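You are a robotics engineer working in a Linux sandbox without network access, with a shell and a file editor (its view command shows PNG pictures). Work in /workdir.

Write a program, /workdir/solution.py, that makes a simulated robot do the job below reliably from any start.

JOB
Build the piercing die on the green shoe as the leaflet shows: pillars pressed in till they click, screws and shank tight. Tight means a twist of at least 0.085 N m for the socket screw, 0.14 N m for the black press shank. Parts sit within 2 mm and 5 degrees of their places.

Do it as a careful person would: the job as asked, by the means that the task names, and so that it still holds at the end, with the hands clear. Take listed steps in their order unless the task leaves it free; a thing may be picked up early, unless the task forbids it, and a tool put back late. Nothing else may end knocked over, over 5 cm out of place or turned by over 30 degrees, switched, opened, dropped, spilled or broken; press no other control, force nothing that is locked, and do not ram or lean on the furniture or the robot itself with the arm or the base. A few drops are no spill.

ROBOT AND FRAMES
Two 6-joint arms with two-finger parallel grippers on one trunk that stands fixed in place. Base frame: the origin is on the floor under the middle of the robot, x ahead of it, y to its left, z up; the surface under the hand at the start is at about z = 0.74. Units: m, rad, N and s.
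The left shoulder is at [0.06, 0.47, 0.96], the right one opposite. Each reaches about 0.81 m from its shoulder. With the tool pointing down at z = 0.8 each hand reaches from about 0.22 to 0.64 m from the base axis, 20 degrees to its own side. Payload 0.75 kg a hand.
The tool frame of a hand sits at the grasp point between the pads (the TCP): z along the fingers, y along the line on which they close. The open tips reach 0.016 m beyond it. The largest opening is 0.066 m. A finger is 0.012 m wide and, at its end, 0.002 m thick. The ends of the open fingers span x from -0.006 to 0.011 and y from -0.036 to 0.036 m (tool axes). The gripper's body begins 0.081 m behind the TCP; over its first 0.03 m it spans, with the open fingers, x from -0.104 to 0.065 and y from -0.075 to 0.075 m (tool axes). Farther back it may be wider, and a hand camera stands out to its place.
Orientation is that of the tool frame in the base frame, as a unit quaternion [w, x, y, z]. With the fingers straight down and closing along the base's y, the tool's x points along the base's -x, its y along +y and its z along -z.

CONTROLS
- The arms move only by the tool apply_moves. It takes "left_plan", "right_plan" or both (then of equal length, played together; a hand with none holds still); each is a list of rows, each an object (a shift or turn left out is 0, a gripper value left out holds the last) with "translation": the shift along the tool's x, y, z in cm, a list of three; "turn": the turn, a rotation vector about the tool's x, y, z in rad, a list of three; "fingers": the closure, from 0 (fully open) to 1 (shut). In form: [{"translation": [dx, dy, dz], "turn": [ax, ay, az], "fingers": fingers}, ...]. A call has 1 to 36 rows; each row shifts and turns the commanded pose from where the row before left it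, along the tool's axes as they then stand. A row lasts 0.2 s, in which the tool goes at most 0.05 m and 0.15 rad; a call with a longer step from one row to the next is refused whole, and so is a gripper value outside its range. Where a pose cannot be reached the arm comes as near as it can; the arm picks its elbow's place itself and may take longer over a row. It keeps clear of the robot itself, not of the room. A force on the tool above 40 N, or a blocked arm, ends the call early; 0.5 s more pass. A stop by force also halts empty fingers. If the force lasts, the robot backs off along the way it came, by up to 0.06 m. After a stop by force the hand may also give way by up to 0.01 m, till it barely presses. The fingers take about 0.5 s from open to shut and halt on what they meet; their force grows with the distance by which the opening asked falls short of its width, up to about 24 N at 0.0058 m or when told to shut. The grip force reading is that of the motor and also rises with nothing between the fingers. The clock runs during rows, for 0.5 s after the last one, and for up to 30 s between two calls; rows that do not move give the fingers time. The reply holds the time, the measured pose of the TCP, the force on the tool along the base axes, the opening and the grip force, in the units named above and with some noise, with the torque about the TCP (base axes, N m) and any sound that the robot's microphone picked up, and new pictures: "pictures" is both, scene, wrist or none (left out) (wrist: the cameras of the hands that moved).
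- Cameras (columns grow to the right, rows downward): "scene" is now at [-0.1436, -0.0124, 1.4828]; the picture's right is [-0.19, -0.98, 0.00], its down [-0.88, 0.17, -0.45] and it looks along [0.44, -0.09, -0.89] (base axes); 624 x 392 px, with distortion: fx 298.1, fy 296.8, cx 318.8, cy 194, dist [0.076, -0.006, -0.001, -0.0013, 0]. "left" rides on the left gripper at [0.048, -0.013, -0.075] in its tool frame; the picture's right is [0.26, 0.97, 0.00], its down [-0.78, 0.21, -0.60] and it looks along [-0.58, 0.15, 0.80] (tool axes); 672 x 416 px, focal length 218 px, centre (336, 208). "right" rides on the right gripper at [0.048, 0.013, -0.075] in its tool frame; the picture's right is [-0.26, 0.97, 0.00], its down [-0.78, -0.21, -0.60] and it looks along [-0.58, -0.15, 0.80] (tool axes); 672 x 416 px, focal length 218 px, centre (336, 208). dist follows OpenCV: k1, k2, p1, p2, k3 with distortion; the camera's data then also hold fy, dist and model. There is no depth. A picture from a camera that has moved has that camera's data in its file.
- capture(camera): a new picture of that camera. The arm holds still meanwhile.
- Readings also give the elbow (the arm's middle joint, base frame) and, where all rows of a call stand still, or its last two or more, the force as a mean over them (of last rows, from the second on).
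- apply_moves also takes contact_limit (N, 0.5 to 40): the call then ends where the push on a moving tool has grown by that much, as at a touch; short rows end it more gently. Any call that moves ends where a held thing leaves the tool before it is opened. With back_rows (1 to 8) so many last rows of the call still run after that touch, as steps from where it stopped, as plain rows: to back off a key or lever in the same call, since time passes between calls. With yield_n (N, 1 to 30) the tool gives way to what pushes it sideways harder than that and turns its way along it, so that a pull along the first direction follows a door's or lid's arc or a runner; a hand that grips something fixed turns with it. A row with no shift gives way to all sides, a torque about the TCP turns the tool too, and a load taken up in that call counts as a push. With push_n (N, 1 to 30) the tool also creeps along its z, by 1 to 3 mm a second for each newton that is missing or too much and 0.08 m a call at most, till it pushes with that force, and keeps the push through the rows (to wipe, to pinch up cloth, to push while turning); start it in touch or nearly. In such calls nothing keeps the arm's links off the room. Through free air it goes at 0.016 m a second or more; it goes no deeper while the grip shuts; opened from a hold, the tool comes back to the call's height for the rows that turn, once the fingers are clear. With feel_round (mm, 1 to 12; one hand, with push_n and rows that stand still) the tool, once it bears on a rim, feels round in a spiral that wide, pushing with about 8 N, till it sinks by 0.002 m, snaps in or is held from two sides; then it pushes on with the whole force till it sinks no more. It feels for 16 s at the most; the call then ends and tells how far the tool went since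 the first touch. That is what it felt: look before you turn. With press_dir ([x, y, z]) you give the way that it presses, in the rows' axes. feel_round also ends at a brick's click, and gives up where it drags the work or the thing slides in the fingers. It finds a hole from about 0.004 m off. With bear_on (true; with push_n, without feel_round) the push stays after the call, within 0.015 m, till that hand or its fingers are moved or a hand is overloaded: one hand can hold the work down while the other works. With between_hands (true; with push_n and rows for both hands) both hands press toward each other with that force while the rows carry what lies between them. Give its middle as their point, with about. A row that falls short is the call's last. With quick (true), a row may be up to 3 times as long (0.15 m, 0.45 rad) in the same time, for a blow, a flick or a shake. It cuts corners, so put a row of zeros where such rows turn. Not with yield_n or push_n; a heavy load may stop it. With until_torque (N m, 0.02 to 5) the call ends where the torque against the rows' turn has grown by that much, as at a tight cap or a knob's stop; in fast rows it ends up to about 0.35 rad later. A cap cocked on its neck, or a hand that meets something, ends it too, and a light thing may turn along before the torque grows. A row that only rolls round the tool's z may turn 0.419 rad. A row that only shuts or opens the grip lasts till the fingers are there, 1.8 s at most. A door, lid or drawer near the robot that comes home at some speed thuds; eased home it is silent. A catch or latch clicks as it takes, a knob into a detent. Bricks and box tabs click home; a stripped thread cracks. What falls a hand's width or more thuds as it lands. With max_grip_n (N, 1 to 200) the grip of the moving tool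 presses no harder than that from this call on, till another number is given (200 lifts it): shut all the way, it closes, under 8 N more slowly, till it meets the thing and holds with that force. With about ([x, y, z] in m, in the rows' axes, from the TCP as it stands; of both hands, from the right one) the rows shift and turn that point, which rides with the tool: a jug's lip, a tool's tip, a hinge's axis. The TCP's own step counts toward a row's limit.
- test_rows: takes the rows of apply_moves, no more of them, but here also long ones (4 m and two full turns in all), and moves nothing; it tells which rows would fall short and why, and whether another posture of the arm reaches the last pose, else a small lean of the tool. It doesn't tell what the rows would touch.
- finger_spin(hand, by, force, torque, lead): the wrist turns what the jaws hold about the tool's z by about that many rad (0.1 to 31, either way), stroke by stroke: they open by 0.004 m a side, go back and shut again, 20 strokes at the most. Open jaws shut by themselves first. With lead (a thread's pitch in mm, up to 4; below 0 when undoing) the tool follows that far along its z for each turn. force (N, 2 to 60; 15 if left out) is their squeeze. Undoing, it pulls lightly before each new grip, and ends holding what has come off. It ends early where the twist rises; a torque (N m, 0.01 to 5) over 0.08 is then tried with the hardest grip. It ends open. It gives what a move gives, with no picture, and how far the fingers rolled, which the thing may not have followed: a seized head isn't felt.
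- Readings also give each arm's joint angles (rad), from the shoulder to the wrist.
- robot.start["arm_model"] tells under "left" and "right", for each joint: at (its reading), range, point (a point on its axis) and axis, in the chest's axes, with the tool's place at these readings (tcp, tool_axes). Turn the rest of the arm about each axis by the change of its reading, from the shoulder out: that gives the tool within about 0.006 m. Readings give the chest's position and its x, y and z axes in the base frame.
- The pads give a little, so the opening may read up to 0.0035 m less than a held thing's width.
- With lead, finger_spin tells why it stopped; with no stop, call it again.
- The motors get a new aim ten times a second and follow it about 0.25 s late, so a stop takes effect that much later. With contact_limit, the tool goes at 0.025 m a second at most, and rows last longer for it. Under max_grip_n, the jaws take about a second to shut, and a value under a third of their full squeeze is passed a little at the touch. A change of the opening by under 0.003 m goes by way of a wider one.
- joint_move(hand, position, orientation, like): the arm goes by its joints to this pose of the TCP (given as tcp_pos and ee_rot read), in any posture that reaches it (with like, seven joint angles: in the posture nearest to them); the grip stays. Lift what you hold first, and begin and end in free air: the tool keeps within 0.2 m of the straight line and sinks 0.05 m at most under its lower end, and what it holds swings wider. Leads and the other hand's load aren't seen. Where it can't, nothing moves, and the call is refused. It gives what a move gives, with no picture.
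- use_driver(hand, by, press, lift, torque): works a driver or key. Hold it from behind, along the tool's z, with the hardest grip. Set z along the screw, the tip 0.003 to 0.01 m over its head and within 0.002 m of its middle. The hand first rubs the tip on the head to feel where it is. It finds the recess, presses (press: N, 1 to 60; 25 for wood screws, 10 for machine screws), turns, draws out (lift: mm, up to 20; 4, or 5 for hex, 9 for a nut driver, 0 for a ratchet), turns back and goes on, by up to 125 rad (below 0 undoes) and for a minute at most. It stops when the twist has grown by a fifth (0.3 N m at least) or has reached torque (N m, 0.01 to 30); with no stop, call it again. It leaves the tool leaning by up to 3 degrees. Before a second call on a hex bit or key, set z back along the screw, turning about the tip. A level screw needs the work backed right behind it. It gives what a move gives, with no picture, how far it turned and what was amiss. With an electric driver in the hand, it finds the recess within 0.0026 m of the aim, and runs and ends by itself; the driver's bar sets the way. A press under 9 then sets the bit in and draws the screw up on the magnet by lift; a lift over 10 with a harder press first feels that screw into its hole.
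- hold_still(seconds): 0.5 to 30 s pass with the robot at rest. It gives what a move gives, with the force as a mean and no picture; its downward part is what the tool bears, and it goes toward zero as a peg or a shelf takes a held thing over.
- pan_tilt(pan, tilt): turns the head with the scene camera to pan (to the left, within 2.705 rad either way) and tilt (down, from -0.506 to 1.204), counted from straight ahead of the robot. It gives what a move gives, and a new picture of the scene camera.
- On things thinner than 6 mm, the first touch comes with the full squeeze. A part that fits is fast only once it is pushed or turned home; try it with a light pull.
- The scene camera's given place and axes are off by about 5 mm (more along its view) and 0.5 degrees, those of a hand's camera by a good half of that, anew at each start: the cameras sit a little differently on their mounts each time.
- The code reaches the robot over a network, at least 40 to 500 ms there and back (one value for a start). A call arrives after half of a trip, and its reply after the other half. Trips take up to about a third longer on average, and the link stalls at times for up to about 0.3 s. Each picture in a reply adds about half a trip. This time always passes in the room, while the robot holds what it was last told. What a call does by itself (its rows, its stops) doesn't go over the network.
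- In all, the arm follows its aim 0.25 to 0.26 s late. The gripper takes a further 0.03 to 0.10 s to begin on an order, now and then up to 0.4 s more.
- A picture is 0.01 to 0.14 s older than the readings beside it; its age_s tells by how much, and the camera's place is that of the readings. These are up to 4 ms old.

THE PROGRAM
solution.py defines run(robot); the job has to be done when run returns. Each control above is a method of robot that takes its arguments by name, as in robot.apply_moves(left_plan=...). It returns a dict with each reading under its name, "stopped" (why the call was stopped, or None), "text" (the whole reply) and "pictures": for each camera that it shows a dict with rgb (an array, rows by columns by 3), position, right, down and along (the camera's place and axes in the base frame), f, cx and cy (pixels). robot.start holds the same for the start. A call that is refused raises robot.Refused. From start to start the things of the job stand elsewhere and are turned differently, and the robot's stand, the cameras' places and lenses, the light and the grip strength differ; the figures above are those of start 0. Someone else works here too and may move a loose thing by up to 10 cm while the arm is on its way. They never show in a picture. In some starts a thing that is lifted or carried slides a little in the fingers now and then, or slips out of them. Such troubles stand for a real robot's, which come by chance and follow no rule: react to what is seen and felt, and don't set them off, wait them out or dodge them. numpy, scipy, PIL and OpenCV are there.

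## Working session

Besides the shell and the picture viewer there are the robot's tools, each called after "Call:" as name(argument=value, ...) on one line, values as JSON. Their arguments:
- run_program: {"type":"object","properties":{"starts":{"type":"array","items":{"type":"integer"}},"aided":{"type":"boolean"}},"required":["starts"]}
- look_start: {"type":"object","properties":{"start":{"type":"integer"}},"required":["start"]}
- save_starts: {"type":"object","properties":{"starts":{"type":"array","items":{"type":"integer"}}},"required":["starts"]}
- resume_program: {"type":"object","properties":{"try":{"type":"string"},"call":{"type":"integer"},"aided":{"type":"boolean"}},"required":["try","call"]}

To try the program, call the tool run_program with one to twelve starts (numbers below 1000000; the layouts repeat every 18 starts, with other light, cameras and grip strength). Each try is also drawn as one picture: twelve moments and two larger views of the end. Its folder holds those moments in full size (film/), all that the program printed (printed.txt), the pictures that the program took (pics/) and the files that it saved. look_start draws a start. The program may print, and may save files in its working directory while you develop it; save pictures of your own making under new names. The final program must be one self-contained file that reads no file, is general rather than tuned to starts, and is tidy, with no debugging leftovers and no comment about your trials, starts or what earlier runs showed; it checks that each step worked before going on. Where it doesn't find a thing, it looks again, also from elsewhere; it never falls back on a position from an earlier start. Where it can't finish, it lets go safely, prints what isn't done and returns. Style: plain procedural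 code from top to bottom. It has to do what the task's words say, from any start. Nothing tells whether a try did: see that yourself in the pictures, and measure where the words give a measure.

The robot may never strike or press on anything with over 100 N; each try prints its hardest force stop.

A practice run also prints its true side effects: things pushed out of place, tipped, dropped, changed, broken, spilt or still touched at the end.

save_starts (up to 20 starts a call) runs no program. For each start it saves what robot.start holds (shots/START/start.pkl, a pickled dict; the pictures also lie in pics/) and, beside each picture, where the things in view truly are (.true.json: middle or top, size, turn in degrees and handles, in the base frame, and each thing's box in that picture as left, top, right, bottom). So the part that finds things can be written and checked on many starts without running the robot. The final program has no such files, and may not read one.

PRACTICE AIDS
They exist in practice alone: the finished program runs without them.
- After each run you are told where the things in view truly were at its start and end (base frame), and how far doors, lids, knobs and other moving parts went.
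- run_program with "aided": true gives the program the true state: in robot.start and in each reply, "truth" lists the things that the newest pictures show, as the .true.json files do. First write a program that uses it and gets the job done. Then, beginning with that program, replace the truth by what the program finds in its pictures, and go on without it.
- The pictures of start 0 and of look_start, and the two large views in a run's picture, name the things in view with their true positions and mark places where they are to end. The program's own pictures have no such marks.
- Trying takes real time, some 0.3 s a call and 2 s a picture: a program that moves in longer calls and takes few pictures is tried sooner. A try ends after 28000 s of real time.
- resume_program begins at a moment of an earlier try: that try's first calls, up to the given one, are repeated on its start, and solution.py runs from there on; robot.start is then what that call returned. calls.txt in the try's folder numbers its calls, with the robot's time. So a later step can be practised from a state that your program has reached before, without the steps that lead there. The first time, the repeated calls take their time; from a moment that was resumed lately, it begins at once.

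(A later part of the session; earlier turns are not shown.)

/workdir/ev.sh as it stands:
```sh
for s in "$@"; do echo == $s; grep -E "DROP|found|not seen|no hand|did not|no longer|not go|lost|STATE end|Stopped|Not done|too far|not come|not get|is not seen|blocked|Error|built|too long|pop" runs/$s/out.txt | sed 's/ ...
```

```bash
cd /workdir; cat src/f_plan.py src/g_hands.py
```

```text
# ---------------------------------------------------------------- planning

BLOCKED = 100
SLENDER = ("screw", "punch")     # held by a thin head, they swivel between the pads under a small side force
# Height of the grip above the part's foot, its depth between the pads and the part's width there, in mm.
GRIPS = {"die plate": (6.7, 5, 56), "stripper": (6.7, 5, 56), "punch plate": (6.7, 5, 42), "blue plate": (6.7, 5, 42),
         "screw": (31, 5, 10), "pillar": (60, 12, 16), "spring": (36, 8, 26), "punch": (51.5, 5, 12.6),
         "shank": (38, 10, 25)}


def box_points(low, high, step):
    axes = [np.linspace(a, b, (b - a) // step + 2) for a, b in zip(low, high)]
    grid = np.stack(np.meshgrid(*axes), -1).reshape(-1, 3)
    return grid[((grid == low) | (grid == high)).any(1)] * MM


BODY = np.vstack([box_points((-17, -75, -104), (17, 75, -81), 10), box_points((32, -30, -102), (70, 30, -66), 10),
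                  box_points((-106, -36, -150), (-50, 36, -98), 14), box_points((-35, -35, -235), (35, 35, -100), 24)])
WEDGE = np.array([(x, y, 16 - back) for back in range(0, 89, 6) for y in (0, min(2 + 0.42 * back, 26))
                  for x in np.linspace(max(-5 - 0.33 * back, -27), min(8 + 0.27 * back, 27), 5)]) * MM
SLEEVE = np.array([(0, 0, -40), (30, 0, -20), (-30, 0, -20), (0, 30, -20), (0, -30, -20)]) * MM


def hand_points(hand, T, opening):
    """Points on the hand and the forearm, and the room that each of them should be given."""
    finger = WEDGE + [0, opening / 2, 0]
    points = np.vstack([BODY, finger, finger * [1, -1, 1]])
    forearm = SHOULDER[hand] + np.linspace(0.65, 1, 9)[:, None, None] * wrist_of(hand, T) + SLEEVE
    room = np.clip(0.002 + 0.2 * (0.016 - points[:, 2]), 0, 0.016)
    return np.vstack([carry(T, points), *forearm]), np.r_[room, np.full(45, 0.016)]


def body_points(thing):
    x, y, z = (thing["size"] / MM * [0.5, 0.5, 1]).round().astype(int)
    return box_points((-x, -y, 0), (x, y, z), 12)


def crowding(points, room, ignore=()):
    """A cost for how little of their room the table and the things on it leave these points."""
    gaps = [points[:, 2] - TABLE]
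    low, high = points.min(0) - room.max(), points.max(0) + room.max()
    for name, thing in things.items():
        corners = carry(thing["T"], thing["hull"])
        if name not in ignore and (corners.min(0) < high).all() and (corners.max(0) > low).all():
            near = points[:, 2] - room < corners[:, 2].max()
            gaps.append(room.copy())
            gaps[-1][near] = distance(thing, points[near])
    shares = np.clip((gaps / room).min(1), -1, 1)
    return (8 * (1 - shares) ** 2 + BLOCKED * (gaps < 0.35 * room - 0.0015).any(1)).sum()


def grasp_pose(point, yaw, lean, depth):
    """The tool's pose with a point in the middle of the pads, at a depth behind their tips."""
    return tool_pose(point, yaw, lean) @ pose((-0.0015, 0, depth - 0.016))


def grasps(name):
    """The tool's poses in a part's frame for holding it, each with a cost."""
    height, depth, width = np.array(GRIPS[kind_of(name)]) * MM
    for arm in arms.values():
        if arm["held"] == name:
            return [(inv(arm["grip"]), 0)]
    if "sections" not in things[name]:
        return [(grasp_pose((0, 0, height + (0.1 * abs(lean) + shallow) * MM), 0, lean * DEG, depth),
                 (lean / 20) ** 2 + 3 * shallow) for shallow in (0, 2, 3.5) for lean in range(-15, 31, 5)]
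    found = []
    for lean in np.arange(-140, 141, 5) * DEG:
        cost = min((lean / 0.7) ** 2, 3)
        found.append((grasp_pose((0, 0, height), 0, lean, depth), cost))
        if abs(lean) > 0.6:
            over_table = (width / 2 - 0.0013 - 0.0065 * abs(np.cos(lean))) / abs(np.sin(lean))
            if over_table < depth:
                found.append((grasp_pose((0, 0, height), 0, lean, over_table), cost + 4))
    return found


def opening_for(name):
    return min(OPEN, (GRIPS[kind_of(name)][2] + 16) * MM)


def stand_off(name):
    """The tool's step back from a grasp that takes the fingers clear of the part."""
    return pose((0, 0, GRIPS[kind_of(name)][0] * MM - things[name]["size"][2] - 0.04))


def entry_at(name, T):
    """How far a part at T has to rise to come free of all holes and pins."""
    feet = carry(T, [(x, y, 0) for x, y, _ in things[name].get("holes", [(0, 0, 0)])])
    rises = np.arange(0.0005, 0.1, 0.0005)
    points = feet + rises[:, None, None] * [0, 0, 1]
    others = [other for key, other in things.items() if key not in (name, "handle", "leaflet")]
    inside = [(distance(other, points) < 0).any(1) for other in others]
    return rises[np.any(inside, 0)].max(initial=0)


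def stances(name, T, hands=HANDS, lifting=False):
    """For each hand and grasp, the least cost of putting a part at T or lifting it from there, and the spin for it."""
    back, rise, opening, found = stand_off(name), entry_at(name, T) + 0.02, opening_for(name), {}
    for hand in hands:
        spins = np.arange(0, 2 * np.pi, np.pi / 12 if "sections" in things[name] else np.pi)
        if "sections" in things[name] and abs(T[2, 2]) > 0.9:
            spins = np.sign(T[2, 2]) * (bearing(hand, T[:3, 3]) - heading(T)) + np.arange(48) * np.pi / 24
        spun = np.array([T @ about_z(spin) for spin in spins])
        for number, (grasp, cost) in enumerate(grasps(name)):
            tools = zip(spins, spun @ grasp)
            options = [(max(strain(hand, P) for P in (G, G @ back, raised(G, rise))), spin, G)
                       for spin, G in tools if G[2, 2] < -0.3 and strain(hand, G) < 12]
            best = BLOCKED
            for awkward, spin, G in sorted(options, key=lambda option: option[0]):
                if lifting:
                    awkward += 50 * max(sum(moments(hand, inverse(hand, G), things[name]["mass"])) - EASY_LIFT, 0) ** 2
                total = awkward
                for P in (G, G @ back, raised(G, rise)):
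                    if total < best:
                        total = max(total, awkward + crowding(*hand_points(hand, P, opening), [name]))
                if total < best:
                    best, found[hand, number] = total, (total + cost / 2, spin)
    return found


def transfer(name, here, there):
    """The cheapest way to carry a part between two places, from the stances at both."""
    ways = [dict(cost=here[key][0] + there[key][0], hand=key[0], number=key[1], spins=(here[key][1], there[key][1]))
            for key in here if key in there]
    way = min(ways, key=lambda way: way["cost"], default=dict(cost=np.inf, number=0))
    return dict(way, name=name, grasp=grasps(name)[way["number"]][0])


def spare_spot(name, hand):
    """The freest place on the table within a hand's easy reach, away from the shoe's lane."""
    middle = things["shoe"]["T"][1, 3]
    spots = np.array([(x, middle + y, TABLE + 0.005)
                      for x in np.arange(0.24, 0.6, 0.01) for y in np.arange(-0.46, 0.46, 0.01)])
    gaps = np.min([distance(thing, spots) for key, thing in things.items() if key != name], 0)
    gaps -= things[name]["size"][0] / 2
    reach = np.hypot(*(spots - SHOULDER[hand])[:, :2].T)
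    merit = np.minimum(gaps, 0.07) - 0.3 * np.maximum(abs(reach - 0.38) - 0.08, 0) - 0.02 * abs(reach - 0.38)
    merit -= 0.5 * np.maximum(0.22 - abs(spots[:, 1] - middle), 0)
    return next(spots[index, :2] for index in np.argsort(-merit) if on_table(spots[index], 0.05))


def detour(name, here, goal=None):
    """The cheapest way to set a part down on a spare spot, counting the way on from there to its goal."""
    thing, best = things[name], dict(cost=np.inf)
    spots = {hand: spare_spot(name, hand) for hand in {key[0] for key in here}}
    for hand, spot in spots.items():
        if "sections" in thing:
            rests = [(lying(thing, spot, yaw), 5) for yaw in np.arange(12) * np.pi / 6]
            rests[:0] = [] if kind_of(name) == "punch" else [(pose((*spot, TABLE)), 0)]
        else:
            rests = [(about_z(yaw, (*spot, TABLE)), 0) for yaw in np.arange(4) * np.pi / 4]
        for T, cost in rests:
            if cost < best["cost"]:
                there = stances(name, T, [hand])
                way = transfer(name, here, there)
                way["cost"] += cost + (0 if goal is None else transfer(name, there, goal)["cost"])
                best = min(best, dict(way, target=T), key=lambda way: way["cost"])
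    return best


def route(hand, T):
    """Joint readings up from here and across to a pose above T, by the lowest way that is clear; and that pose."""
    start, arm, best = tool_now(hand), arms[hand], (np.inf,)
    share = np.linspace(0, 1, 17)[:, None]
    for extra in (0, 0.02, 0.04, 0.06, 0.08, 0.11, 0.14, 0.18):
        height = max(start[2, 3], T[2, 3]) + extra
        A, B = raised(start, height - start[2, 3]), raised(T, height - T[2, 3])
        for bend in (0, 0.5):
            across = (1 - share) * inverse(hand, A) + share * inverse(hand, B)
            across = np.clip(across + bend * np.sin(np.pi * share) * [0, -0.5, 1, 0, -0.5, 0], JOINT_LOW, JOINT_HIGH)
            cost = 8 * extra + bend
            for q in across:
                if cost < best[0]:
                    tool = forward(hand, q + arm["offset"])[0]
                    points = hand_points(hand, tool, arm["opening"])[0]
                    if arm["held"]:
                        points = np.vstack([points, carry(tool @ arm["grip"], body_points(things[arm["held"]]))])
                    cost += crowding(points, np.full(len(points), 0.028), [arm["held"]]) / 2
            if cost < best[0]:
                best = cost, A, across, B
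    _, A, across, B = best
    return straight(hand, start, A) + paced(across), B


# ---------------------------------------------------------------- fine moves and looks

PARK = {hand: tool_pose((0.25, 0.48 * SIDE[hand], 1.03), 0, 0) for hand in HANDS}
# Where the left hand looks from (x, y, z, yaw, lean); the right one mirrors it.
OUTLOOKS = [(0.27, 0.30, 1.00, 0, 0), (0.35, 0.27, 0.93, -90, 0), (0.40, 0.28, 0.98, 0, 5),
            (0.50, 0.28, 0.99, 0, 20), (0.48, 0.10, 0.98, -10, 25), (0.45, 0.10, 0.93, -70, 35),
            (0.38, 0.02, 0.93, -90, 10), (0.38, 0.08, 0.97, 0, 12), (0.33, 0.15, 0.93, 20, 30),
            (0.36, 0.15, 0.93, 80, 0), (0.29, 0.06, 0.97, 0, 0), (0.36, 0.12, 0.93, -50, -15)]


def view_in(reply, hand):
    picture = reply["pictures"][hand]
    return dict(hand=hand, q=arms[hand]["q"].copy(), opening=arms[hand]["opening"], rgb=picture["rgb"], f=picture["f"],
                centre=np.array([picture["cx"], picture["cy"]]) - 0.5, table=np.log([150, 145, 115.0]))


def stay(hand, rows=1, **options):
    return follow({hand: [arms[hand]["q"]] * rows}, touching=True, **options)


def look(hand):
    return view_in(stay(hand, pictures="wrist"), hand)


def settle(hand, T, tolerance):
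    """Take out what the joints' friction has left of the way to T. Returns the distance that remains."""
    for _ in range(3):
        shift, turn = np.linalg.norm(twist(inv(tool_now(hand)) @ T).reshape(2, 3), axis=1)
        if shift < tolerance and turn < 0.012 or shift > 0.02:
            break
        follow({hand: [inverse(hand, T)]}, relax=True)
    return np.linalg.norm((tool_now(hand) - T)[:3, 3])


def travel(hand, T, fingers=None):
    """Go to T over everything that stands between; the fingers take their opening before the way down."""
    for _ in range(3):
        path, above = route(hand, T)
        if not follow({hand: path})["cut"]:
            if not follow({hand: straight(hand, above, T)}, True, fingers=fingers)["cut"]:
                return
        reset_command(hand, raised(tool_now(hand), 0.01))
    raise Trouble(f"the way of the {hand} arm is blocked")


def park(but=None):
    for hand in HANDS:
        if hand != but and np.linalg.norm((tool_now(hand) - PARK[hand])[:3, 3]) > 0.05:
            travel(hand, PARK[hand])


def side_view(hand, point):
    """A view of a point on the die from low down, in which heights show well."""
    poses = [about_z(-SIDE[hand] * yaw * DEG, point) @ tool_pose((-0.015 - rise, 0, rise), 0, 25 * DEG)
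             for yaw in range(0, 61, 10) for rise in (0.03, 0.05, 0.08, 0.12)]
    travel(hand, min(poses, key=lambda T: strain(hand, T) + crowding(*hand_points(hand, T, OPEN)) + 60 * T[2, 3]), OPEN)
    return look(hand)


def close_views(point):
    """Pictures of a point from close by, from up to three sides."""
    options, views, yaws = [], [], np.arange(-8, 8) * np.pi / 8
    for hand, yaw, lean, rise in itertools.product(HANDS, yaws, (0, 20, 40), (0.08, 0.12, 0.16)):
        T = about_z(yaw, point) @ tool_pose((-0.05 - 0.001 * lean, 0, rise), 0, lean * DEG)
        if strain(hand, T) < 4:
            eye = (T @ arms[hand]["mount"])[:3, 3]
            hidden = any(hides(thing, carry(inv(thing["T"]), [point]), carry(inv(thing["T"]), eye))[0]
                         for thing in things.values())
            cost = strain(hand, T) + crowding(*hand_points(hand, T, OPEN)) + 40 * rise + 6 * hidden
            options.append((cost, hand, yaw, T))
    while options and len(views) < 3:
        cost, hand, yaw, T = min(options, key=lambda option: option[0])
        if cost > 16:
            break
        park(but=hand)
        travel(hand, T, OPEN)
        views.append(look(hand))
        options = [option for option in options if abs(wrapped(option[2] - yaw)) > 0.7]
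    return views


def survey(again):
    """Pictures of the whole table from both hands. Each time again they are taken from other places."""
    dx, dy, dz = [(0, 0, 0), (-0.03, 0.04, 0.01), (0, -0.04, 0.03)][again % 3]
    views = []
    for hand in HANDS:
        park()
        for x, y, z, yaw, lean in OUTLOOKS:
            T = tool_pose((x + dx, (y + dy) * SIDE[hand], z + dz), yaw * DEG * SIDE[hand], lean * DEG)
            path = paced([arms[hand]["q"], inverse(hand, T)])
            views.append(view_in(follow({hand: path}, True, fingers=OPEN, pictures="wrist"), hand))
    park()
    return views


def refit(view, thing, spread):
    """Take a thing's pose from a close view, if that shows it."""
    result = fit(view, thing, spread)
    if result["score"] > 0.48:
        thing["T"] = result["T"]
    return result["score"] > 0.48


def refit_die(view, shift=1.5, yaw=0.6):
    """Take the die's pose from a close view; the farther off it is found, the better it has to show."""
    best = dict(T=things["shoe"]["T"], score=0)
    for widen, enough in ((1, 0.48), (4, 0.62), (10, 0.65)):
        if best["score"] < 0.68:
            result = fit(view, die(), spread_of(shift * widen, 0.5, 0.15, yaw * widen))
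            near = np.linalg.norm((result["T"] - things["shoe"]["T"])[:3, 3]) < 2 * shift * MM
            if result["score"] > max(enough, best["score"] + 0.08) and (near or result["count"] > 100):
                best = result
    move_die(best["T"])
    return best["score"] > 0


def relocate_die(views):
    """Take the die's pose from a survey, whether it has been pushed a little or far."""
    found = [locate(views, die(), things["shoe"]["T"], spread_of(shift, 0.5, 0.2, 0.4 * shift)) for shift in (3, 15)]
    move_die(max(found, key=lambda entry: entry[1])[0])


def find_die(hand, shift=1.5, yaw=0.6):
    """Look where the die is; returns the view."""
    view = look(hand)
    refit_die(view, shift, yaw)
    return view


def refit_held(view):
    """Measure how the part sits in the fingers; it can slide along the pads and swivel between them.

    Returns whether it sits much as it did."""
    arm, tool = arms[view["hand"]], tool_now(view["hand"])
    thing = things[arm["held"]]
    best = dict(T=thing["T"], score=0.7 if kind_of(arm["held"]) == "screw" else 0.4)
    trials = [(0.7, 1, 0), (2.5, 4, 0), (7, 14, 0)] + [(5, 10, angle) for angle in (-25, 25, -50, 50, -75, 75)]
    seen, count = 0, None
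    for slide, swivel, angle in trials:
        if best["score"] > 0.8 or angle and seen > 0.45 or seen > 0.45 and count < 30:
            break
        G = inv(about_y(angle * DEG) @ arm["grip"])
        lever = np.block([[G[:3, :3], np.cross(G[:3, 3], G[:3, :3].T).T], [np.zeros((3, 3)), G[:3, :3]]])
        spread = np.diag(np.r_[np.r_[slide, 1, slide] * MM, np.r_[1, swivel, 1] * DEG] ** 2)
        if "sections" in thing:     # a round part slides along its axis
            spread[:3, :3] = (np.outer(G[2, :3], G[2, :3]) * slide ** 2 + np.eye(3) * 0.5) * MM ** 2
        result = fit(view, thing, lever @ spread @ lever.T, tool @ inv(G))
        count = count or result["count"] + 1
        if not angle:
            result["score"] *= min(1.2 * result["count"] / count, 1)
            seen = max(seen, result["score"])
        best = result if result["score"] > max(best["score"] + 0.04, 0.62 * bool(angle)) else best
    change = twist(inv(thing["T"]) @ best["T"])
    thing["T"], arm["grip"] = best["T"], inv(tool) @ best["T"]
    return np.linalg.norm(change[:3]) < 0.008 and np.linalg.norm(change[3:]) < 6 * DEG


def wrist_step(hand, point, shift, yaw=0.0):
    """Joint readings that shift a point of the tool sideways and turn it about the vertical, by the wrist alone."""
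    T, J = forward(hand, arms[hand]["q"] + arms[hand]["offset"])
    slide = J[:3, 3:] + np.cross(J[3:, 3:].T, point - T[:3, 3]).T
    A = np.vstack([slide[:2], 0.06 * J[5, 3:]])
    step = np.linalg.solve(A.T @ A + 0.008 ** 2 * np.eye(3), A.T @ np.r_[shift[:2], 0.06 * yaw])
    return arms[hand]["q"] + np.r_[0, 0, 0, step]


def elbow_step(hand, point, shift):
    """Joint readings that shift a point of the tool a little, without the shoulder and its wide friction band."""
    T, J = forward(hand, arms[hand]["q"] + arms[hand]["offset"])
    slide = J[:3, 2:5] + np.cross(J[3:, 2:5].T, point - T[:3, 3]).T
    step = np.linalg.solve(slide.T @ slide + 0.008 ** 2 * np.eye(3), slide.T @ shift)
    return arms[hand]["q"] + np.r_[0, 0, step, 0]


def wrapped(angle):
    return (angle + np.pi) % (2 * np.pi) - np.pi


def sunk(hand, q, depth):
    """Joint readings lower by depth through the shoulder alone, which presses without twisting the hand."""
    return q + [0, depth / np.hypot(*(tool_now(hand)[:2, 3] - SHOULDER[hand][:2])), 0, 0, 0, 0]


def off_aim(hand, aim):
    """Where the foot of the held part is, and the shift and turn that it lacks to its aim."""
    thing = things[arms[hand]["held"]]
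    yaw = 0.0 if "sections" in thing else wrapped(heading(aim) - heading(thing["T"]))
    return thing["T"][:3, 3], aim[:2, 3] - thing["T"][:2, 3], yaw


def trim(hand, aim):
    """Bring the held part over its aim by the wrist."""
    for _ in range(2):
        foot, shift, yaw = off_aim(hand, aim)
        if np.hypot(*shift) + 0.06 * abs(yaw) < 0.7 * MM:
            break
        follow({hand: [wrist_step(hand, foot, shift, yaw)]}, touching=True)


def stir(hand, aim, reach, press, turns=3, guided=False):
    """Rub the held part round its aim in a growing spiral while bearing on it lightly.

    Until a hole guides it, a slender part is rubbed only along the line on which the fingers close,
    where it cannot swivel."""
    foot, shift, yaw = off_aim(hand, aim)
    name, across = arms[hand]["held"], tool_now(hand)[:2, 1]
    sway = 0.0 if "sections" in things[name] else min(reach / 0.2, 0.7 * DEG)
    start, path = random.uniform(0, 2 * np.pi), []
    for k in range(1, 6 * turns + 1):
        share, angle = k / (6 * turns), start + k * np.pi / 3
        circle = reach * share * np.array([np.cos(angle), np.sin(angle)])
        if kind_of(name) in SLENDER and not guided:
            circle = across * (across @ circle)
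        turn = yaw + sway * np.sqrt(share) * np.sin(1.4 * k)
        path.append(sunk(hand, wrist_step(hand, foot, shift + circle, turn), press))
    path += [sunk(hand, wrist_step(hand, foot, shift, yaw), press)] * 2
    return follow({hand: path}, touching=True, rub=1.0)


def dip(hand, depth):
    return follow({hand: [sunk(hand, arms[hand]["q"], depth * share) for share in (0.3, 0.65, 1)]}, touching=True)
```

```bash
cd /workdir; cat src/h_carry.py
```

```text
# ---------------------------------------------------------------- carrying a part

def holds(hand, name):
    return abs(arms[hand]["opening"] - (GRIPS[kind_of(name)][2] - 1) * MM) < 0.003


def withdraw(hand, opening, step):
    """Open the fingers and step back."""
    stay(hand, relax=True)
    arms[hand]["held"] = None
    move(hand, tool_now(hand) @ step, 0.4, touching=True, fingers=opening)
    reset_command(hand, tool_now(hand))


def draw_out(hand, S):
    """Lift the held part clear of its place S; where it binds, stir it loose."""
    name = arms[hand]["held"]
    clear, line = S[2, 3] + entry_at(name, S) + 0.01, tool_now(hand)
    for _ in range(9):
        before = things[name]["T"][2, 3]
        if before > clear:
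            return
        step = min(clear + 0.008 - before, 0.025)
        move(hand, raised(line, tool_now(hand)[2, 3] + step - line[2, 3]), 0.35, touching=True)
        if things[name]["T"][2, 3] < before + 0.3 * step:
            stir(hand, things[name]["T"], 0.001, -0.005, 1)
    withdraw(hand, opening_for(name), stand_off(name))
    raise Missing(name + " does not come free")


def pick_up(way):
    """Look at a part from close by, take it and lift it clear."""
    name, hand, thing = way["name"], way["hand"], things[way["name"]]
    park(but=hand)
    thing["T"] = thing["T"] @ about_z(way["spins"][0])
    travel(hand, thing["T"] @ way["grasp"] @ stand_off(name), opening_for(name))
    if not refit(look(hand), thing, spread_of(3, 0.7, 0.3, 2, thing["T"])):
        raise Missing(name + " is no longer where it was")
    G = thing["T"] @ way["grasp"]
    settle(hand, G @ stand_off(name), 3 * MM)
    move(hand, G, 0.4, relax=True)
    if settle(hand, G, 1 * MM) < 4 * MM:
        stay(hand, fingers=0)
    if not holds(hand, name):
        withdraw(hand, opening_for(name), stand_off(name))
        raise Missing(name + " did not come between the fingers")
    arms[hand].update(held=name, grip=inv(tool_now(hand)) @ thing["T"])
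    draw_out(hand, thing["T"])
    refit_held(look(hand))


def feed(hand, S, entry):
    """Lower the held part to S, stirring it wherever it catches. Returns how high above S it stays."""
    name, grip = arms[hand]["held"], arms[hand]["grip"]
    thing, slender = things[name], kind_of(name) in SLENDER
    loose = kind_of(name) == "punch"        # its point has play in the first hole, and has a second one to find

    def height():
        return thing["T"][2, 3] - S[2, 3]

    move(hand, raised(S, entry + 0.004) @ inv(grip), 0.3)
    gap, out = max(height() - entry, 0), S[:2, 3] - SHOULDER[hand][:2]
    swing = out * gap * (SHOULDER[hand][2] - thing["T"][2, 3]) / (out @ out)      # a dip swings the hand inward
    trim(hand, pose((*swing, 0)) @ S)
    dip(hand, max(height() - entry, 0) + 0.003)
    if 0 < entry < 0.006:       # too shallow to tell by the height whether the part is in
        for reach in (0.002, 0.0035):
            stir(hand, S, reach, 0.0025)
    caught, stirs, line = height() > entry - 0.002, 0, None
    while height() > 0.0012 and not thing.get("clicked"):
        if stirs >= (2 if slender or line is None else 4) + (not caught):
            break
        if caught:
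            stirs += 1
            reach = 0.001 + stirs * (0.0005 if slender else 0.001)
            if loose and height() < entry / 2:
                stir(hand, S, reach + 0.0005, 0.0025, 2 + stirs, guided=True)
            else:
                press = 0.0025 + 0.0015 * stirs * (line is not None)
                stir(hand, thing["T"] if height() < entry - 0.003 else S, reach, press, 1 + stirs + (not slender))
        before = height()
        if before < -0.001:
            break
        if before < entry - 0.005:
            if line is None:
                line = S @ inv(grip) if loose else tool_now(hand)
            step = min(before + 0.002, 0.008 if slender else 0.012)
            move(hand, raised(line, tool_now(hand)[2, 3] - step - line[2, 3]), 0.25, touching=True)
        else:
            step = min(before + 0.002, 0.004)
            dip(hand, step)
        caught = before - height() < 0.4 * min(step, before)
        if before - height() >= 0.005:
            stirs = 0
    return height()


def press_home(hand):
    """Press the held pillar until it clicks. If it seems to sink far, it is only giving way in the fingers."""
    thing = things[arms[hand]["held"]]
    lowest = thing["T"][2, 3] - 0.006
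    for depth in (0.008, 0.012, 0.016, 0.02, 0.02):
        if thing.get("clicked") or thing["T"][2, 3] < lowest:
            break
        dip(hand, depth)
        if depth > 0.015 and not thing.get("clicked"):
            stir(hand, thing["T"], 0.002, 0.012, 2)
    return thing.get("clicked", False)


def hover_over(hand, S):
    """Hold the part above its place S, wherever it now sits in the fingers. Returns a view from there."""
    name = arms[hand]["held"]
    for _ in range(3):
        hover = raised(S, entry_at(name, S) + 0.02) @ inv(arms[hand]["grip"])
        if strain(hand, hover) + crowding(*hand_points(hand, hover, arms[hand]["opening"]), [name]) > BLOCKED:
            break
        travel(hand, hover)
        view = look(hand)
        if refit_held(view):
            return view
    raise Trouble(name + " has turned too far in the fingers")


def seen_on_die(hand, name, target):
    """Measure a part that was put at a target on the die: from above and, where that leaves doubt, from the side.

    From above, a punch that stands on the stripper looks like one that is in. Returns whether the part was seen."""
    thing = things[name]

    def seen_in(view):
        refit_die(view)
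        thing["T"] = on_die(target)
        return refit(view, thing, spread_of(0.7, 4, 1, 1, thing["T"]))

    if kind_of(name) != "punch" and seen_in(look(hand)) and abs(off_seat(name, target)) < 0.0025:
        return True
    return seen_in(side_view(hand, carry(on_die(target), (0, 0, thing["size"][2]))))


def set_down(hand, target, seated):
    """Put the held part at a target, given on the die or on the table, let go and see where it is."""
    name = arms[hand]["held"]
    thing = things[name]

    def place():
        return on_die(target) if seated else target

    for aside in np.array([0, 1.3, -1.3, 0, 2.6, -2.6]) * MM * ("sections" in thing):
        view = hover_over(hand, place())
        if seated:
            refit_die(view)
        aim = pose(aside * np.cross(tool_now(hand)[:3, 1], (0, 0, 1))) @ place()
        height = feed(hand, aim, entry_at(name, place()))
        must_click = seated and kind_of(name) == "pillar"
        if thing.get("clicked") or -0.004 < height < 0.003 and (not must_click or press_home(hand)):
            break
        draw_out(hand, place())
        if seated and kind_of(name) == "screw":     # it hardly shows against the stripper: look at it over the table
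            travel(hand, pose(0.22 * (SHOULDER[hand] - place()[:3, 3]) * [1, 1, 0]) @ tool_now(hand))
            refit_held(look(hand))
    else:
        raise Trouble(name + " does not go in")
    withdraw(hand, opening_for(name), stand_off(name))
    thing["T"] = place()
    if not (seen_on_die(hand, name, target) if seated else refit(look(hand), thing, spread_of(2, 0.7, 1, 1, target))):
        raise Missing(name + " is not seen where it was put")


def put_aside():
    """Set down what a hand still holds: on its old place in the rack or on its rest, else on a spare spot."""
    for hand, arm in arms.items():
        if arm["held"]:
            name, here, home = arm["held"], {(hand, 0): (0, 0)}, things[arm["held"]].get("home")
            way = dict(transfer(name, here, {} if home is None else stances(name, home, [hand])), target=home)
            if way["cost"] > 14:
                way = min(way, detour(name, here), key=lambda way: way["cost"])
            if way["cost"] == np.inf:
                raise Trouble("there is no place for " + name)
            set_down(hand, way["target"] @ about_z(way["spins"][1]), False)


def look_for(name, places, again):
    """Find a part anew: at the places where it may have stayed, else anywhere on the table."""
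    views, thing = survey(again), things.pop(name)
    twins = [other for other in things.values() if (other["size"][:2] == thing["size"][:2]).all()]

    def unclaimed(found):
        return [(T, score) for T, score in found
                if all(distance(twin, centre_of(dict(thing, T=T))) > 0.003 for twin in twins)]

    def poses(views):
        found = unclaimed(locate(views, thing, T, spread_of(3, 3, 2, 3, T), 5) for T in places)
        if top_score(found) < LIKELY and "sections" in thing:
            found += unclaimed(candidates(sifted(views, thing["colour"]), kind_of(name), "upright", TABLE))
        for apart in (True, False) if "sections" in thing else (False,):
            if top_score(found) < SURE:
                found += unclaimed(fallen_poses(views, thing, apart))
        return found

    try:
        relocate_die(views)
        thing["T"] = seek(views, name, poses)
    finally:
        things[name] = thing


def off_seat(name, seat):
    """How far a part is above its seat on the die; infinite where it is not over that seat."""
    error = inv(on_die(seat)) @ things[name]["T"]
    askew = 0 if "sections" in things[name] else abs(error[1, 0])
    if np.hypot(*error[:2, 3]) > 0.0035 or error[2, 2] < np.cos(3.5 * DEG) or askew > 0.04 or error[2, 3] < -0.004:
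        return np.inf
    if kind_of(name) == "pillar":
        return 0 if things[name].get("clicked") else np.inf
    return error[2, 3]


def best_way(name, target):
    """The way to carry a part to a target on the die: directly where that suits a hand, else by a spare spot."""
    here = stances(name, things[name]["T"], lifting=True)
    goal = None if target is None else stances(name, on_die(target))
    way = dict(transfer(name, here, goal or {}), target=target, seated=True)
    if way["cost"] > 14:
        other = detour(name, here, goal)
        if other["cost"] + 6 < way["cost"]:
            way = dict(other, seated=False)
    if way["cost"] == np.inf:
        raise Missing("no hand can get at " + name)
    return way


def bring(name, seat=None, early=0.0, finish=None):
    """Bring a part to its seat on the die, letting go of it early above that, and finish it there.

    With no seat, bring it to a spare spot."""
    places, lost = [things[name]["T"]], 0
    for _ in range(9):
        try:
            if lost:
                look_for(name, places, lost - 1)
                lost = 0
            put_aside()
            if seat is not None and off_seat(name, seat) < 0.003 + early * bool(finish):
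                return finish(name, seat, early) if finish else None
            way = best_way(name, None if seat is None else raised(seat, early))
            target = way["target"] @ about_z(way["spins"][1])
            places = [things[name]["T"], on_die(target) if way["seated"] else target]
            pick_up(way)
            set_down(way["hand"], target, way["seated"])
            if seat is None:
                return None
        except Trouble as trouble:
            print(trouble)
            lost += bool(lost) or isinstance(trouble, Missing)
    raise Trouble(name + " could not be put in its place")
```

```bash
cd /workdir; cat src/i_job.py
```

```text
# ---------------------------------------------------------------- screwing

# Pitch and depth of the grip on the head (mm), and the twist to be read at the wrist (N m), friction included.
THREADS = {"screw": (1.0, 4, 0.21), "shank": (1.5, 12, 0.26)}
STROKE = 2.6


def roll(hand, angle, **options):
    """Turn the last joint alone, to an angle counted the way that tightens."""
    q, end = arms[hand]["q"], -SIDE[hand] * angle
    angles = np.linspace(q[5], end, int(abs(end - q[5]) / 0.4) + 2)[1:]
    return follow({hand: [np.r_[q[:5], a] for a in angles]}, touching=True, **options)


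def rolled(hand):
    return -SIDE[hand] * arms[hand]["q"][5]


def centre_on(hand, point, slack):
    """Bring the middle between the fingertips to a point, or up to slack below it."""
    for _ in range(4):
        tips = carry(tool_now(hand), (0, 0, 0.016))
        shift = point - tips
        shift[2] -= np.clip(shift[2], 0, slack)
        if shift[2] < -0.0025:
            dip(hand, -shift[2] - 0.0015)
        elif np.hypot(*shift[:2]) > 0.0009 or abs(shift[2]) > 0.0005:
            follow({hand: [elbow_step(hand, tips, shift)]}, touching=True)
        else:
            break


def tighten(hand, name, head, tight):
    """Turn on in small steps until the twist is reached, or until the head stands fast and its corners part the pads.

    The pads' middle is kept over the head, which would otherwise work its way out of them.
    Returns the twist, or None if the head is still loose at the end of the stroke."""
    stay(hand, fingers=0)
    twists, narrowest = [0.0], arms[hand]["opening"]
    while holds(hand, name) and rolled(hand) < STROKE:
        pads, along = carry(tool_now(hand), (0.002, 0, 0.016)), tool_now(hand)[:3, 0]
        q = wrist_step(hand, pads, along * (along @ (head - pads))) - [0, 0, 0, 0, 0, 0.22 * SIDE[hand]]
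        twists.append(follow({hand: [q]}, touching=True)[hand + "_wrist_torque"][2])
        narrowest = min(narrowest, arms[hand]["opening"])
        if min(twists[-2:]) >= tight or arms[hand]["opening"] > narrowest + 0.3 * MM and max(twists[-3:]) > 0.15:
            return max(twists[-3:])
    return None


def screw_down(name, seat, length):
    """Turn a part that stands in its thread down by the thread's length. Tighten it twice, with a weak grip more."""
    thing, (pitch, depth, tight) = things[name], THREADS[kind_of(name)]
    opening, lead = (GRIPS[kind_of(name)][2] + 12) * MM, pitch * MM / (2 * np.pi)

    def tips(height):
        return carry(on_die(seat), (0, 0, thing["size"][2] - depth * MM + height))

    def upright(hand, height):
        return tool_pose(tips(height + 0.016), bearing(hand, tips(0)) + STROKE, 0)

    hand = min(HANDS, key=lambda hand: np.linalg.norm(wrist_of(hand, upright(hand, 0))))
    to_go, twists, firm = length / lead, [], False
    park(but=hand)
    for attempt in range(4):
        travel(hand, upright(hand, length + depth * MM + 0.02), opening)
        find_die(hand)
        move(hand, upright(hand, length * (not attempt) + 0.002), 0.3)
        while to_go > -25:
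            running = to_go > 3.5 and not attempt
            height = to_go * lead * running
            centre_on(hand, tips(height), max(height - 0.001, 0))
            start, back = rolled(hand), -STROKE
            if running:
                roll(hand, min(STROKE, start + to_go - 2), fingers=0)
            elif twist_now := tighten(hand, name, tips(0), tight):
                twists.append(twist_now)
                firm = len(twists) >= (2 if max(twists) >= tight else 4)
                back += (rolled(hand) + STROKE - 0.45) % (np.pi / 3)       # a fresh grip, on the head's flats
            if firm or not holds(hand, name):
                break
            to_go -= rolled(hand) - start
            if not running:     # a tight head draws the hand aside, where a finger would catch on it
                stay(hand, fingers=opening)
                centre_on(hand, tips(0), 0)
            roll(hand, back, fingers=opening)
        withdraw(hand, opening, stand_off(name))
        if firm:
            return
        if to_go <= -25:
            break
    raise (Trouble if seen_on_die(hand, name, seat) else Missing)(name + " does not get tight")


# ---------------------------------------------------------------- sliding the die

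WORK_X = 0.345      # with the shoe this near, a hand can stand upright over each of its threads
SHARES = np.linspace(0, 1, 7)


def loose_parts():
    return [name for name in SMALL_PARTS if "seat" not in things[name]]


def lane(start, end):
    """Points that the shoe passes through between two shifts."""
    body = carry(things["shoe"]["T"], body_points(things["shoe"]))
    return np.vstack([body + shift for shift in np.linspace(start, end, 11)])


def work_shift():
    """The shift that brings the shoe into good reach of both arms, with a free way there and straight back."""
    x, y = things["shoe"]["T"][:2, 3]

    def cost(shift):
        points = np.vstack([lane(0, shift), lane(shift, shift * (0.1, 1, 0))]) + [0, 0, 0.016]
        tight = crowding(points, np.full(len(points), 0.015), loose_parts() + ["shoe", "dowel 1", "dowel 2"])
        return tight + 30 * max(abs(y + shift[1]) - 0.04, 0) + 10 * abs(shift[1])

    return min((np.array([WORK_X - x, aside, 0]) for aside in np.linspace(-0.025, 0.025, 11)), key=cost)


def handhold(hand, point, depth, opening, shift):
    """The tool's pose at a point of the die that suits a hand best along the die's way and keeps it to its side."""
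    touched = loose_parts() + ["shoe", "dowel 1", "dowel 2"]
    moving = touched + [name for name, thing in things.items() if "seat" in thing]
    S = things["shoe"]["T"]

    def cost(T):
        aside = (SIDE[hand] * (carry(T, BODY) - S[:3, 3])[:, 1]).min()
        poses = [pose(share * shift) @ T for share in SHARES]
        return (max(strain(hand, P) + crowding(*hand_points(hand, P, opening), moving) for P in poses)
                + crowding(*hand_points(hand, T, opening), touched) + 8 * (1 + T[2, 2]) + 2000 * max(0.022 - aside, 0))

    return inv(S) @ min((grasp_pose(carry(S, np.array(point) * MM), -SIDE[hand] * yaw * DEG, lean * DEG, depth)
                         for yaw in range(30, 91, 10) for lean in range(20, 61, 5)), key=cost)


def slide_die(handholds, shift, gap):
    """Move both hands by a shift, the die following them after a gap; then see where it has got to.

    The die's drag and the joints' friction may add up to a stop on force; a few of these are ridden out."""
    starts, length = {hand: on_die(T) for hand, T in handholds.items()}, np.linalg.norm(shift)
    done, stops = 0.0, 0
    while done < 1 and stops < 6 and (gap or min(arm["opening"] for arm in arms.values()) > 0.003):
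        shares = np.unique(np.minimum(done + np.arange(1, 16) * 0.003 / length, 1))
        lifts = np.clip(0.4 * (shares * length - gap), 0, 0.5 * gap)     # a pushing finger would bear down on the die
        paths = {hand: [inverse(hand, raised(pose(share * shift) @ T, lift)) for share, lift in zip(shares, lifts)]
                 for hand, T in starts.items()}
        done = shares[-1]
        if follow(paths, touching=True)["cut"]:
            done = min((tool_now(hand) - T)[:3, 3] @ shift for hand, T in starts.items()) / length ** 2
            stops += 1
    moved = np.mean([(tool_now(hand) - T)[:3, 3] for hand, T in starts.items()], 0)
    move_die(pose(moved * max(1 - gap / np.linalg.norm(moved), 0)) @ things["shoe"]["T"])
    for hand in HANDS:
        withdraw(hand, 0 if gap else 0.026, pose((0, 0, -0.06)))
    views = [view_in(stay(hand, fingers=OPEN, pictures="wrist"), hand) for hand in HANDS]
    if not all([refit_die(view, 4, 2) for view in views]):
        relocate_die(survey(0))


def dowel_holds(shift):
    return {hand: handhold(hand, (x, y, 36), 0.005, 0.026, shift) for hand, (x, y) in zip(HANDS, DOWELS)}


def in_the_way(shift):
    """The loose parts that the shoe or the hands would come near while drawing it."""
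    hands = np.vstack([hand_points(hand, pose(share * shift) @ on_die(T), 0.026)[0]
                       for hand, T in dowel_holds(shift).items() for share in SHARES])
    start, passed, found = lane(0, 0 * shift), lane(0, shift), []
    for name in loose_parts():
        gap, gap_now, from_hands = (distance(things[name], points).min() for points in (passed, start, hands))
        if gap < 0.015 or gap < min(0.03, gap_now - 0.003) or from_hands < 0.012:
            found.append(name)
    return sorted(found, key=lambda name: -things[name]["size"][2])


def take_dowel(hand, T):
    """Grip a dowel with the tool at T on the die. Returns whether the fingers have it."""
    travel(hand, on_die(T) @ pose((0, 0, -0.045)), 0.026)
    find_die(hand, 2.5, 1)
    move(hand, on_die(T), 0.4, relax=True)
    if settle(hand, on_die(T), 1.5 * MM) < 5 * MM:
        stay(hand, fingers=0)
    return 0.003 < arms[hand]["opening"] < 0.008


def draw_near():
    """Clear the shoe's lane and draw the shoe toward the robot by its two dowels."""
    shift = work_shift()
    goal = things["shoe"]["T"][:3, 3] + shift
    for _ in range(9):
        blocking = in_the_way(shift)
        if blocking:
            bring(blocking[0])
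            continue
        handholds = dowel_holds(shift)
        if all([take_dowel(hand, T) for hand, T in handholds.items()]):
            slide_die(handholds, shift, 0)
        else:
            for hand in HANDS:
                withdraw(hand, 0.026, pose((0, 0, -0.06)))
        shift = goal - things["shoe"]["T"][:3, 3]
        if np.linalg.norm(shift) < 0.015:
            return
    raise Trouble("the shoe could not be drawn near")


def push_back(home):
    """Push the die straight back to where the shoe stood, with the shut fingers against its near face."""
    for _ in range(4):
        park()
        length = (home - things["shoe"]["T"])[0, 3]
        if length < 0.025:
            break
        shift = np.array([length + 0.003, 0, 0])
        handholds = {hand: handhold(hand, (-80 * SIDE[hand], -62, 12), 0, 0, shift) for hand in HANDS}
        for hand, T in handholds.items():
            travel(hand, on_die(T) @ pose((0, 0, -0.03)), 0)
            move(hand, on_die(T), 0.4, relax=True)
            settle(hand, on_die(T), 2 * MM)
        slide_die(handholds, shift, 0.01)
    if np.linalg.norm((home - things["shoe"]["T"])[:3, 3]) > 0.045:
        raise Trouble("the die does not go back to its place")


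# ---------------------------------------------------------------- the job

# The leaflet's steps: the kind of part, its seat on the shoe, and how far above that the fingers let go of it (mm).
STEPS = ([("die plate", (0, 0, 22), 0), ("stripper", (0, 0, 33), 0)]
         + [("screw", (x, y, 15), 6) for x, y in SCREW_HOLES]
         + [("pillar", (x, y, 5.5), 0) for x, y in PILLAR_HOLES[::-1]]
         + [("spring", (x, y, 26), 0) for x, y in PILLAR_HOLES]
         + [("punch plate", (0, 0, 72), 0)]
         + [("punch", (x, y, 38), 0.5) for x, y in PUNCH_HOLES[::-1]]
         + [("blue plate", (0, 0, 92), 0), ("shank", (0, 0, 92.5), 5)])


def start_up(robot):
    """Begin with an empty map and both hands parked."""
    link["robot"] = robot
    things.clear()
    add_thing("base", pose((-0.006, 0, TABLE)))
    for hand in HANDS:
        arms[hand] = dict(offset=np.zeros(6), mount=CAMERA[hand], held=None)
    for hand in sorted(HANDS, key=lambda hand: -SIDE[hand] * robot.start[hand + "_tcp_pos"][1]):
        reset_command(hand, PARK[hand])


def map_everything():
    """Calibrate the arms and find all things, with fresh pictures from other places for what is not seen."""
    stages = [map_shoe, map_table, map_plates, map_rack, map_block, map_small_parts]
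    for again in range(4):
        views = survey(again)
        try:
            while stages:
                stages[0](views)
                stages.pop(0)
            return
        except Trouble as trouble:
            print(trouble)
    raise Trouble("not everything was found")


def do_step(kind, seat, early):
    """Put the handiest part of a kind on its seat, and screw it down if it has a thread."""
    seat, early = seat_at(*seat), early * MM
    names = [name for name, thing in things.items() if kind_of(name) == kind and "seat" not in thing]
    if len(names) > 1:
        goal = stances(names[0], on_die(raised(seat, early)))
        names.sort(key=lambda name: transfer(name, stances(name, things[name]["T"]), goal)["cost"])
    bring(names[0], seat, early, screw_down if kind in THREADS else None)
    join_die(names[0], seat)


def let_go():
    """Set down whatever is still held: in a good place or, failing that, right below."""
    try:
        put_aside()
    except Trouble:
        for hand, arm in arms.items():
            if arm["held"]:
                foot = things[arm["held"]]["T"][2, 3]
                move(hand, raised(tool_now(hand), TABLE - foot), 0.3, touching=True, contact_limit=15)
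                withdraw(hand, opening_for(arm["held"]), stand_off(arm["held"]))


def run(robot):
    """Map the table, draw the shoe near, build the die on it, push it back and take the hands away."""
    steps, home = list(STEPS), None
    try:
        start_up(robot)
        map_everything()
        home = things["shoe"]["T"]
        draw_near()
        while steps:
            do_step(*steps[0])
            steps.pop(0)
    except Exception as trouble:
        print(f"Stopped: {trouble}. Not done: {', '.join(step[0] for step in steps)}.")
    for ending in (let_go, lambda: home is None or push_back(home), park):
        try:
            ending()
        except Exception as trouble:
            print(f"Not done: {trouble}.")
    if not steps:
        print("The die is built.")
```

```bash
cd /workdir; bash ev.sh 043_start152 043_start153 043_start160; cat harness.py | head -150
```

```text
== 043_start152
shank is not seen where it was put
not seen: shank
    look_for(name, places, lost - 1)
    if again>1: raise SystemExit('lost for good')
SystemExit: lost for good
== 043_start153
 136  424    found die plate [359.  99. 768.] tilt 1 tb [-0.  -0.5 -0.7] z[0.762, 0.773] tilt 0 yaw -76.0
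 437 1013    # apply_moves None ['heard: pop']
 599 1409    found punch plate [ 346. -245.  766.] tilt 1 tb [-3.2 -1.6 -0.8] z[0.76, 0.77] tilt 0 yaw -99.0
shank is no longer where it was
 804 1891    found shank [ 517. -266.  752.] tilt 90 tb [ -4.2 -11.1   0.5] z[0.739, 0.767] tilt 90 yaw 175.0
shank does not go in
shank is not seen where it was put
 910 2117     REFUSED joint_move it found no way there; nothing moved
 911 2118     REFUSED joint_move it found no way there; nothing moved
the way of the right arm is blocked
 912 2119     REFUSED joint_move it found no way there; nothing moved
 913 2120     REFUSED joint_move it found no way there; nothing moved
 914 2122     REFUSED joint_move it found no way there; nothing moved
the way of the right arm is blocked
    look_for(name, places, lost - 1)
    if again>1: raise SystemExit('lost for good')
SystemExit: lost for good
== 043_start160
the way of the left arm is blocked
stripper does not go in
    if r['time_s']-S.get('t_step',r['time_s'])>S.get('cap',420) or r['time_s']>3600: raise SystemExit('step too long')
SystemExit: step too long
"""development harness: logs, states for resuming, comparison with the truth"""
import sys,pickle,time,os,json,traceback,functools
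import core as C
from core import *
np.set_printoptions(precision=1,suppress=True,linewidth=220)
S=dict(n=0,t=0,depth=0,truth=None,last=None)
TRUE={'shoe':'shoe','die plate':'die plate','stripper':'stripper','punch plate':'punch plate','blue plate':'pressure plate','screw':'screw','pillar':'pillar','spring':'spring','punch':'piercing punch','shank':'shank'}
def P(*a): print('%4d %4.0f'%(S['n'],S['t']),' '*S['depth'],*a)
class Wrap:
    def __init__(s,r): s.r=r; s.start=r.start; s.Refused=r.Refused; s.log=open('calls.pkl','wb')
    def __getattr__(s,k):
        f=getattr(s.r,k)
        def g(**kw):
            try: r=f(**kw)
            except s.Refused as e: P('REFUSED',k,e); raise
            S['n']+=1; S['t']=r['time_s']; S['last']=r
            if r.get('pictures') and 'truth' in r: S['truth']=r['truth']
            pickle.dump((S['n'],k,kw,{a:b for a,b in r.items() if a not in('pictures','text')}),s.log); s.log.flush()
            extra=[l for l in r['text'].split('\n') if 'out of reach' not in l and not l.startswith(('left','right','time_s','chest','head pan','stops so far','stopped in','truth')) and l.strip() and 'picture' not in l[:12]]
            extra+=[l for l in r['text'].split('\n') if 'out of reach' in l]
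            if r['time_s']-S.get('t_step',r['time_s'])>S.get('cap',420) or r['time_s']>3600: raise SystemExit('step too long')
            if extra or r.get('stopped'): P('#',k,str(r.get('stopped'))[:110],str(extra)[:160])
            return r
        return g
def six(d): return np.r_[d[:3]*1e3,d[3:]/DEG]
def short(a):
    if isinstance(a,np.ndarray) and a.shape==(4,4): return str(np.round(a[:3,3]*1e3,1))
    if isinstance(a,dict) and 'grasp' in a:
        if a['cost']==np.inf: return 'NONE'
        return '%s %s c%.1f lean %.0f%s'%(a['name'],a['hand'],a['cost'],np.arctan2(a['grasp'][0,2],-a['grasp'][2,2])/DEG,'' if a.get('seated') else ' spare')
    if isinstance(a,(dict,list)): return ''
    if isinstance(a,(float,np.floating)): return '%.1f'%(a*1e3)
    return str(a)[:40]
def true_of(name):
    k=TRUE.get(kind_of(name)); c=centre_of(things[name])
    L=[x for x in (S['truth'] or []) if k and k in x['name']]
    if not L: return ''
    x=min(L,key=lambda x:np.linalg.norm(np.array(x['centre'])-c))
    return 'true-belief %s z%s tilt %s yaw %s'%((np.array(x['centre'])-c)*1e3,x.get('foot_top_z'),x.get('tilt_deg',x.get('tilt')),x.get('turn_deg',x.get('yaw')))
def trace(name,post=None,pre=True):
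    f=getattr(C,name)
    @functools.wraps(f)
    def g(*a,**k):
        if pre: P(name,*[short(x) for x in a]); S['depth']+=1
        try: r=f(*a,**k)
        finally: S['depth']-=bool(pre)
        if post:
            o=post(r,*a,**k)
            if o: P(' =',name,o)
        return r
    setattr(C,name,g)
def name_of(thing): return next((n for n,t in things.items() if t is thing),'die')
def foot(hand):
    n=arms[hand]['held']; T=things[n]['T'] if n else tool_now(hand)@pose((0,0,.016))
    L=inv(things['shoe']['T'])@T; r=S['last']
    return '%s tilt %.1f F%s tz%.2f o%.1f'%(L[:3,3]*1e3,np.arccos(abs(T[2,2]))/DEG,np.round(r[hand+'_ft_force']),r[hand+'_wrist_torque'][2],r[hand+'_opening']*1e3)
def save(tag,**more):
    pickle.dump((arms,things,table_top,S['n'],more),open(f'state_{S["n"]}.pkl','wb')); P('== STATE',tag); S['t_step']=S['t'] or 1e9
def install():
    of=C.refit
    def refit(view,thing,spread):
        T0=thing['T']; r=fit(view,thing,spread); n=name_of(thing)
        ok=of(view,thing,spread) if False else r['score']>0.48
        if ok: thing['T']=r['T']
        d=twist(inv(T0)@r['T']); d[:3]=(r['T']-T0)[:3,3]
        P('fit',n,'s%.2f n%d'%(r['score'],r['count']),six(d),true_of(n if n!='die' else 'shoe'))
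        return ok
    C.refit=refit
    oh=C.refit_held
    def refit_held(view):
        n=arms[view['hand']]['held']; T0=things[n]['T']; sc=[]; f=C.fit
        def ff(*a): r=f(*a); sc.append('%.2f'%r['score']); return r
        C.fit=ff; r=oh(view); C.fit=f; d=twist(inv(T0)@things[n]['T']); d[:3]=(things[n]['T']-T0)[:3,3]
        P('held',n,*sc,six(d),true_of(n)); return r
    C.refit_held=refit_held
    ord_=C.refit_die
    def refit_die(view,*a):
        T0=things['shoe']['T']; sc=[]; f=C.fit
        def ff(*a): r=f(*a); sc.append('s%.2f n%d'%(r['score'],r['count'])); return r
        C.fit=ff; r=ord_(view,*a); C.fit=f; d=twist(inv(T0)@things['shoe']['T']); d[:3]=(things['shoe']['T']-T0)[:3,3]
        P('fit die',*sc,six(d)[[0,1,5]],true_of('shoe')[:30]); return r
    C.refit_die=refit_die
    ot=C.tighten
    def tighten(hand,*a):
        f=C.follow
        def ff(*b,**k): r=f(*b,**k); P('roll %.2f '%rolled(hand)+foot(hand)); return r
        C.follow=ff
        try: return ot(hand,*a)
        finally: C.follow=f
    C.tighten=tighten
    olf=C.look_for
    def look_for(name,places,again):
        pickle.dump((name,places,arms,things,table_top,S['n']),open(f'lost_{S["n"]}.pkl','wb')); S['t_step']=S['t']
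        if again>1: raise SystemExit('lost for good')
        olf(name,places,again); P('found',name,np.round(centre_of(things[name])*1e3),'tilt %.0f'%(np.arccos(things[name]['T'][2,2])/DEG),true_of(name))
    C.look_for=look_for
    oho=C.hover_over
    def hover_over(hand,T):
        name=arms[hand]['held']
        if (S.get('drop_from',99)<=S.get('k',-1) or name in S.get('drop_names',())) and name not in S.setdefault('dropped',[]):
            S['dropped'].append(name); hover=raised(T,entry_at(name,T)+.02)@inv(arms[hand]['grip']); path=route(hand,hover)[0]
            share=np.random.default_rng(S['n']).uniform(.2,1); P('DROP',name,'%.2f'%share)
            follow({hand:path[:max(1,int(share*len(path)))]}); stay(hand,fingers=min(OPEN,arms[hand]['opening']+.012)); stay(hand,fingers=0)
        return oho(hand,T)
    C.hover_over=hover_over
    ov=C.view_in
    def view_in(reply,hand):
        v=ov(reply,hand); pickle.dump((dict(v,rgb=cv2.imencode('.png',v['rgb'])[1]),arms,things),open(f'views/{S["n"]}.pkl','wb')); return v
    C.view_in=view_in; os.makedirs('views',exist_ok=True)
    for n in 'pick_up set_down draw_out look_for survey slide_die push_back draw_near bring let_go'.split(): trace(n)
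    trace('close_views',lambda r,*a:'%s %d views'%(np.round(a[0]*1e3),len(r))); trace('side_view',None); trace('seen_on_die',lambda r,*a:'' if r else 'NOT SEEN',False)
    trace('likeliest',lambda r,n,f:'%s %s'%(n,sorted([round(s,2) for _,s in f])[::-1][:4]),False)
    trace('feed',lambda r,*a:'%.1f'%(r*1e3)); trace('press_home',lambda r,*a:str(r)); trace('screw_down'); trace('tighten',lambda r,*a:str(bool(r)))
    trace('settle',lambda r,*a:'%.1f'%(r*1e3) if r>.0015 else '',False)
    trace('off_seat',lambda r,*a:'%.1f'%(r*1e3) if r<1 else '',False)
    for n in ('stir','dip','trim','centre_on'): trace(n,lambda r,hand,*a,**k:' '.join(short(x) for x in a if isinstance(x,float))+' '+foot(hand),False)
    oroll=C.roll
    def roll(hand,angle,**k):
        if S.get('spy') and k.get('fingers'): k['pictures']='wrist'
        r=oroll(hand,angle,**k)
        P('roll %.2f '%rolled(hand)+foot(hand),[(x['foot_top_z'][0],x['yaw']) for x in r.get('truth',[]) if 'shank' in x['name']] if 'pictures' in k else ''); return r
    C.roll=roll
    trace('move',lambda r,hand,*a,**k:foot(hand) if k.get('touching') and arms[hand]['held'] else '',False)
    trace('holds',lambda r,hand,n:'' if r else 'NO %.1f'%(arms[hand]['opening']*1e3),False)
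    od=C.do_step
    def do_step(*step):
        k=[i for i,s in enumerate(STEPS) if s[:2]==step[:2]][0]; save(f'step {k} {step[0]}',step=k,home=S['home']); S['spy']=False; S['k']=k; od(*step)
    C.do_step=do_step
    on=C.draw_near
    def draw_near():
        S['home']=things['shoe']['T']; save('mapped',step=-1,home=S['home'])
        for n in things: P(n,np.round(centre_of(things[n])*1e3),'' if things[n]['T'][2,2]>.9 else 'NOT UPRIGHT') if kind_of(n) in('screw','spring','shank','shoe','rack','block','leaflet') else 0
        on()
    C.draw_near=draw_near
    ol=C.let_go
    def let_go(): save('end',step=len(STEPS),home=S.get('home')); ol()
    C.let_go=let_go
def layout(robot):
    def same(k):
        j=json.load(open(f'/workdir/shots/{k}/pics/000_scene.true.json')); L=j if isinstance(j,list) else j['things']
        return sum(np.linalg.norm(np.subtract(x['centre'],y['centre']))<.004 for x in L for y in robot.start['truth'])
    return max(range(18),key=same)
def go(robot,resume=None,until=None,ending=True,drops={},names=()):
    S['drop_names']=names
    sys.stdout=open('out.txt','w',buffering=1); install(); w=Wrap(robot)
    if drops: S['drop_from']=drops.get(layout(robot),99); P('layout',layout(robot),'drops from',S['drop_from'])
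    try:
        if resume:
            a,t,tt,n,more=pickle.load(open('/workdir/runs/%s/state_%d.pkl'%resume,'rb')); S['n']=n; S['home']=more['home']
            for k in t: t[k].update(KINDS[kind_of(k)])
```

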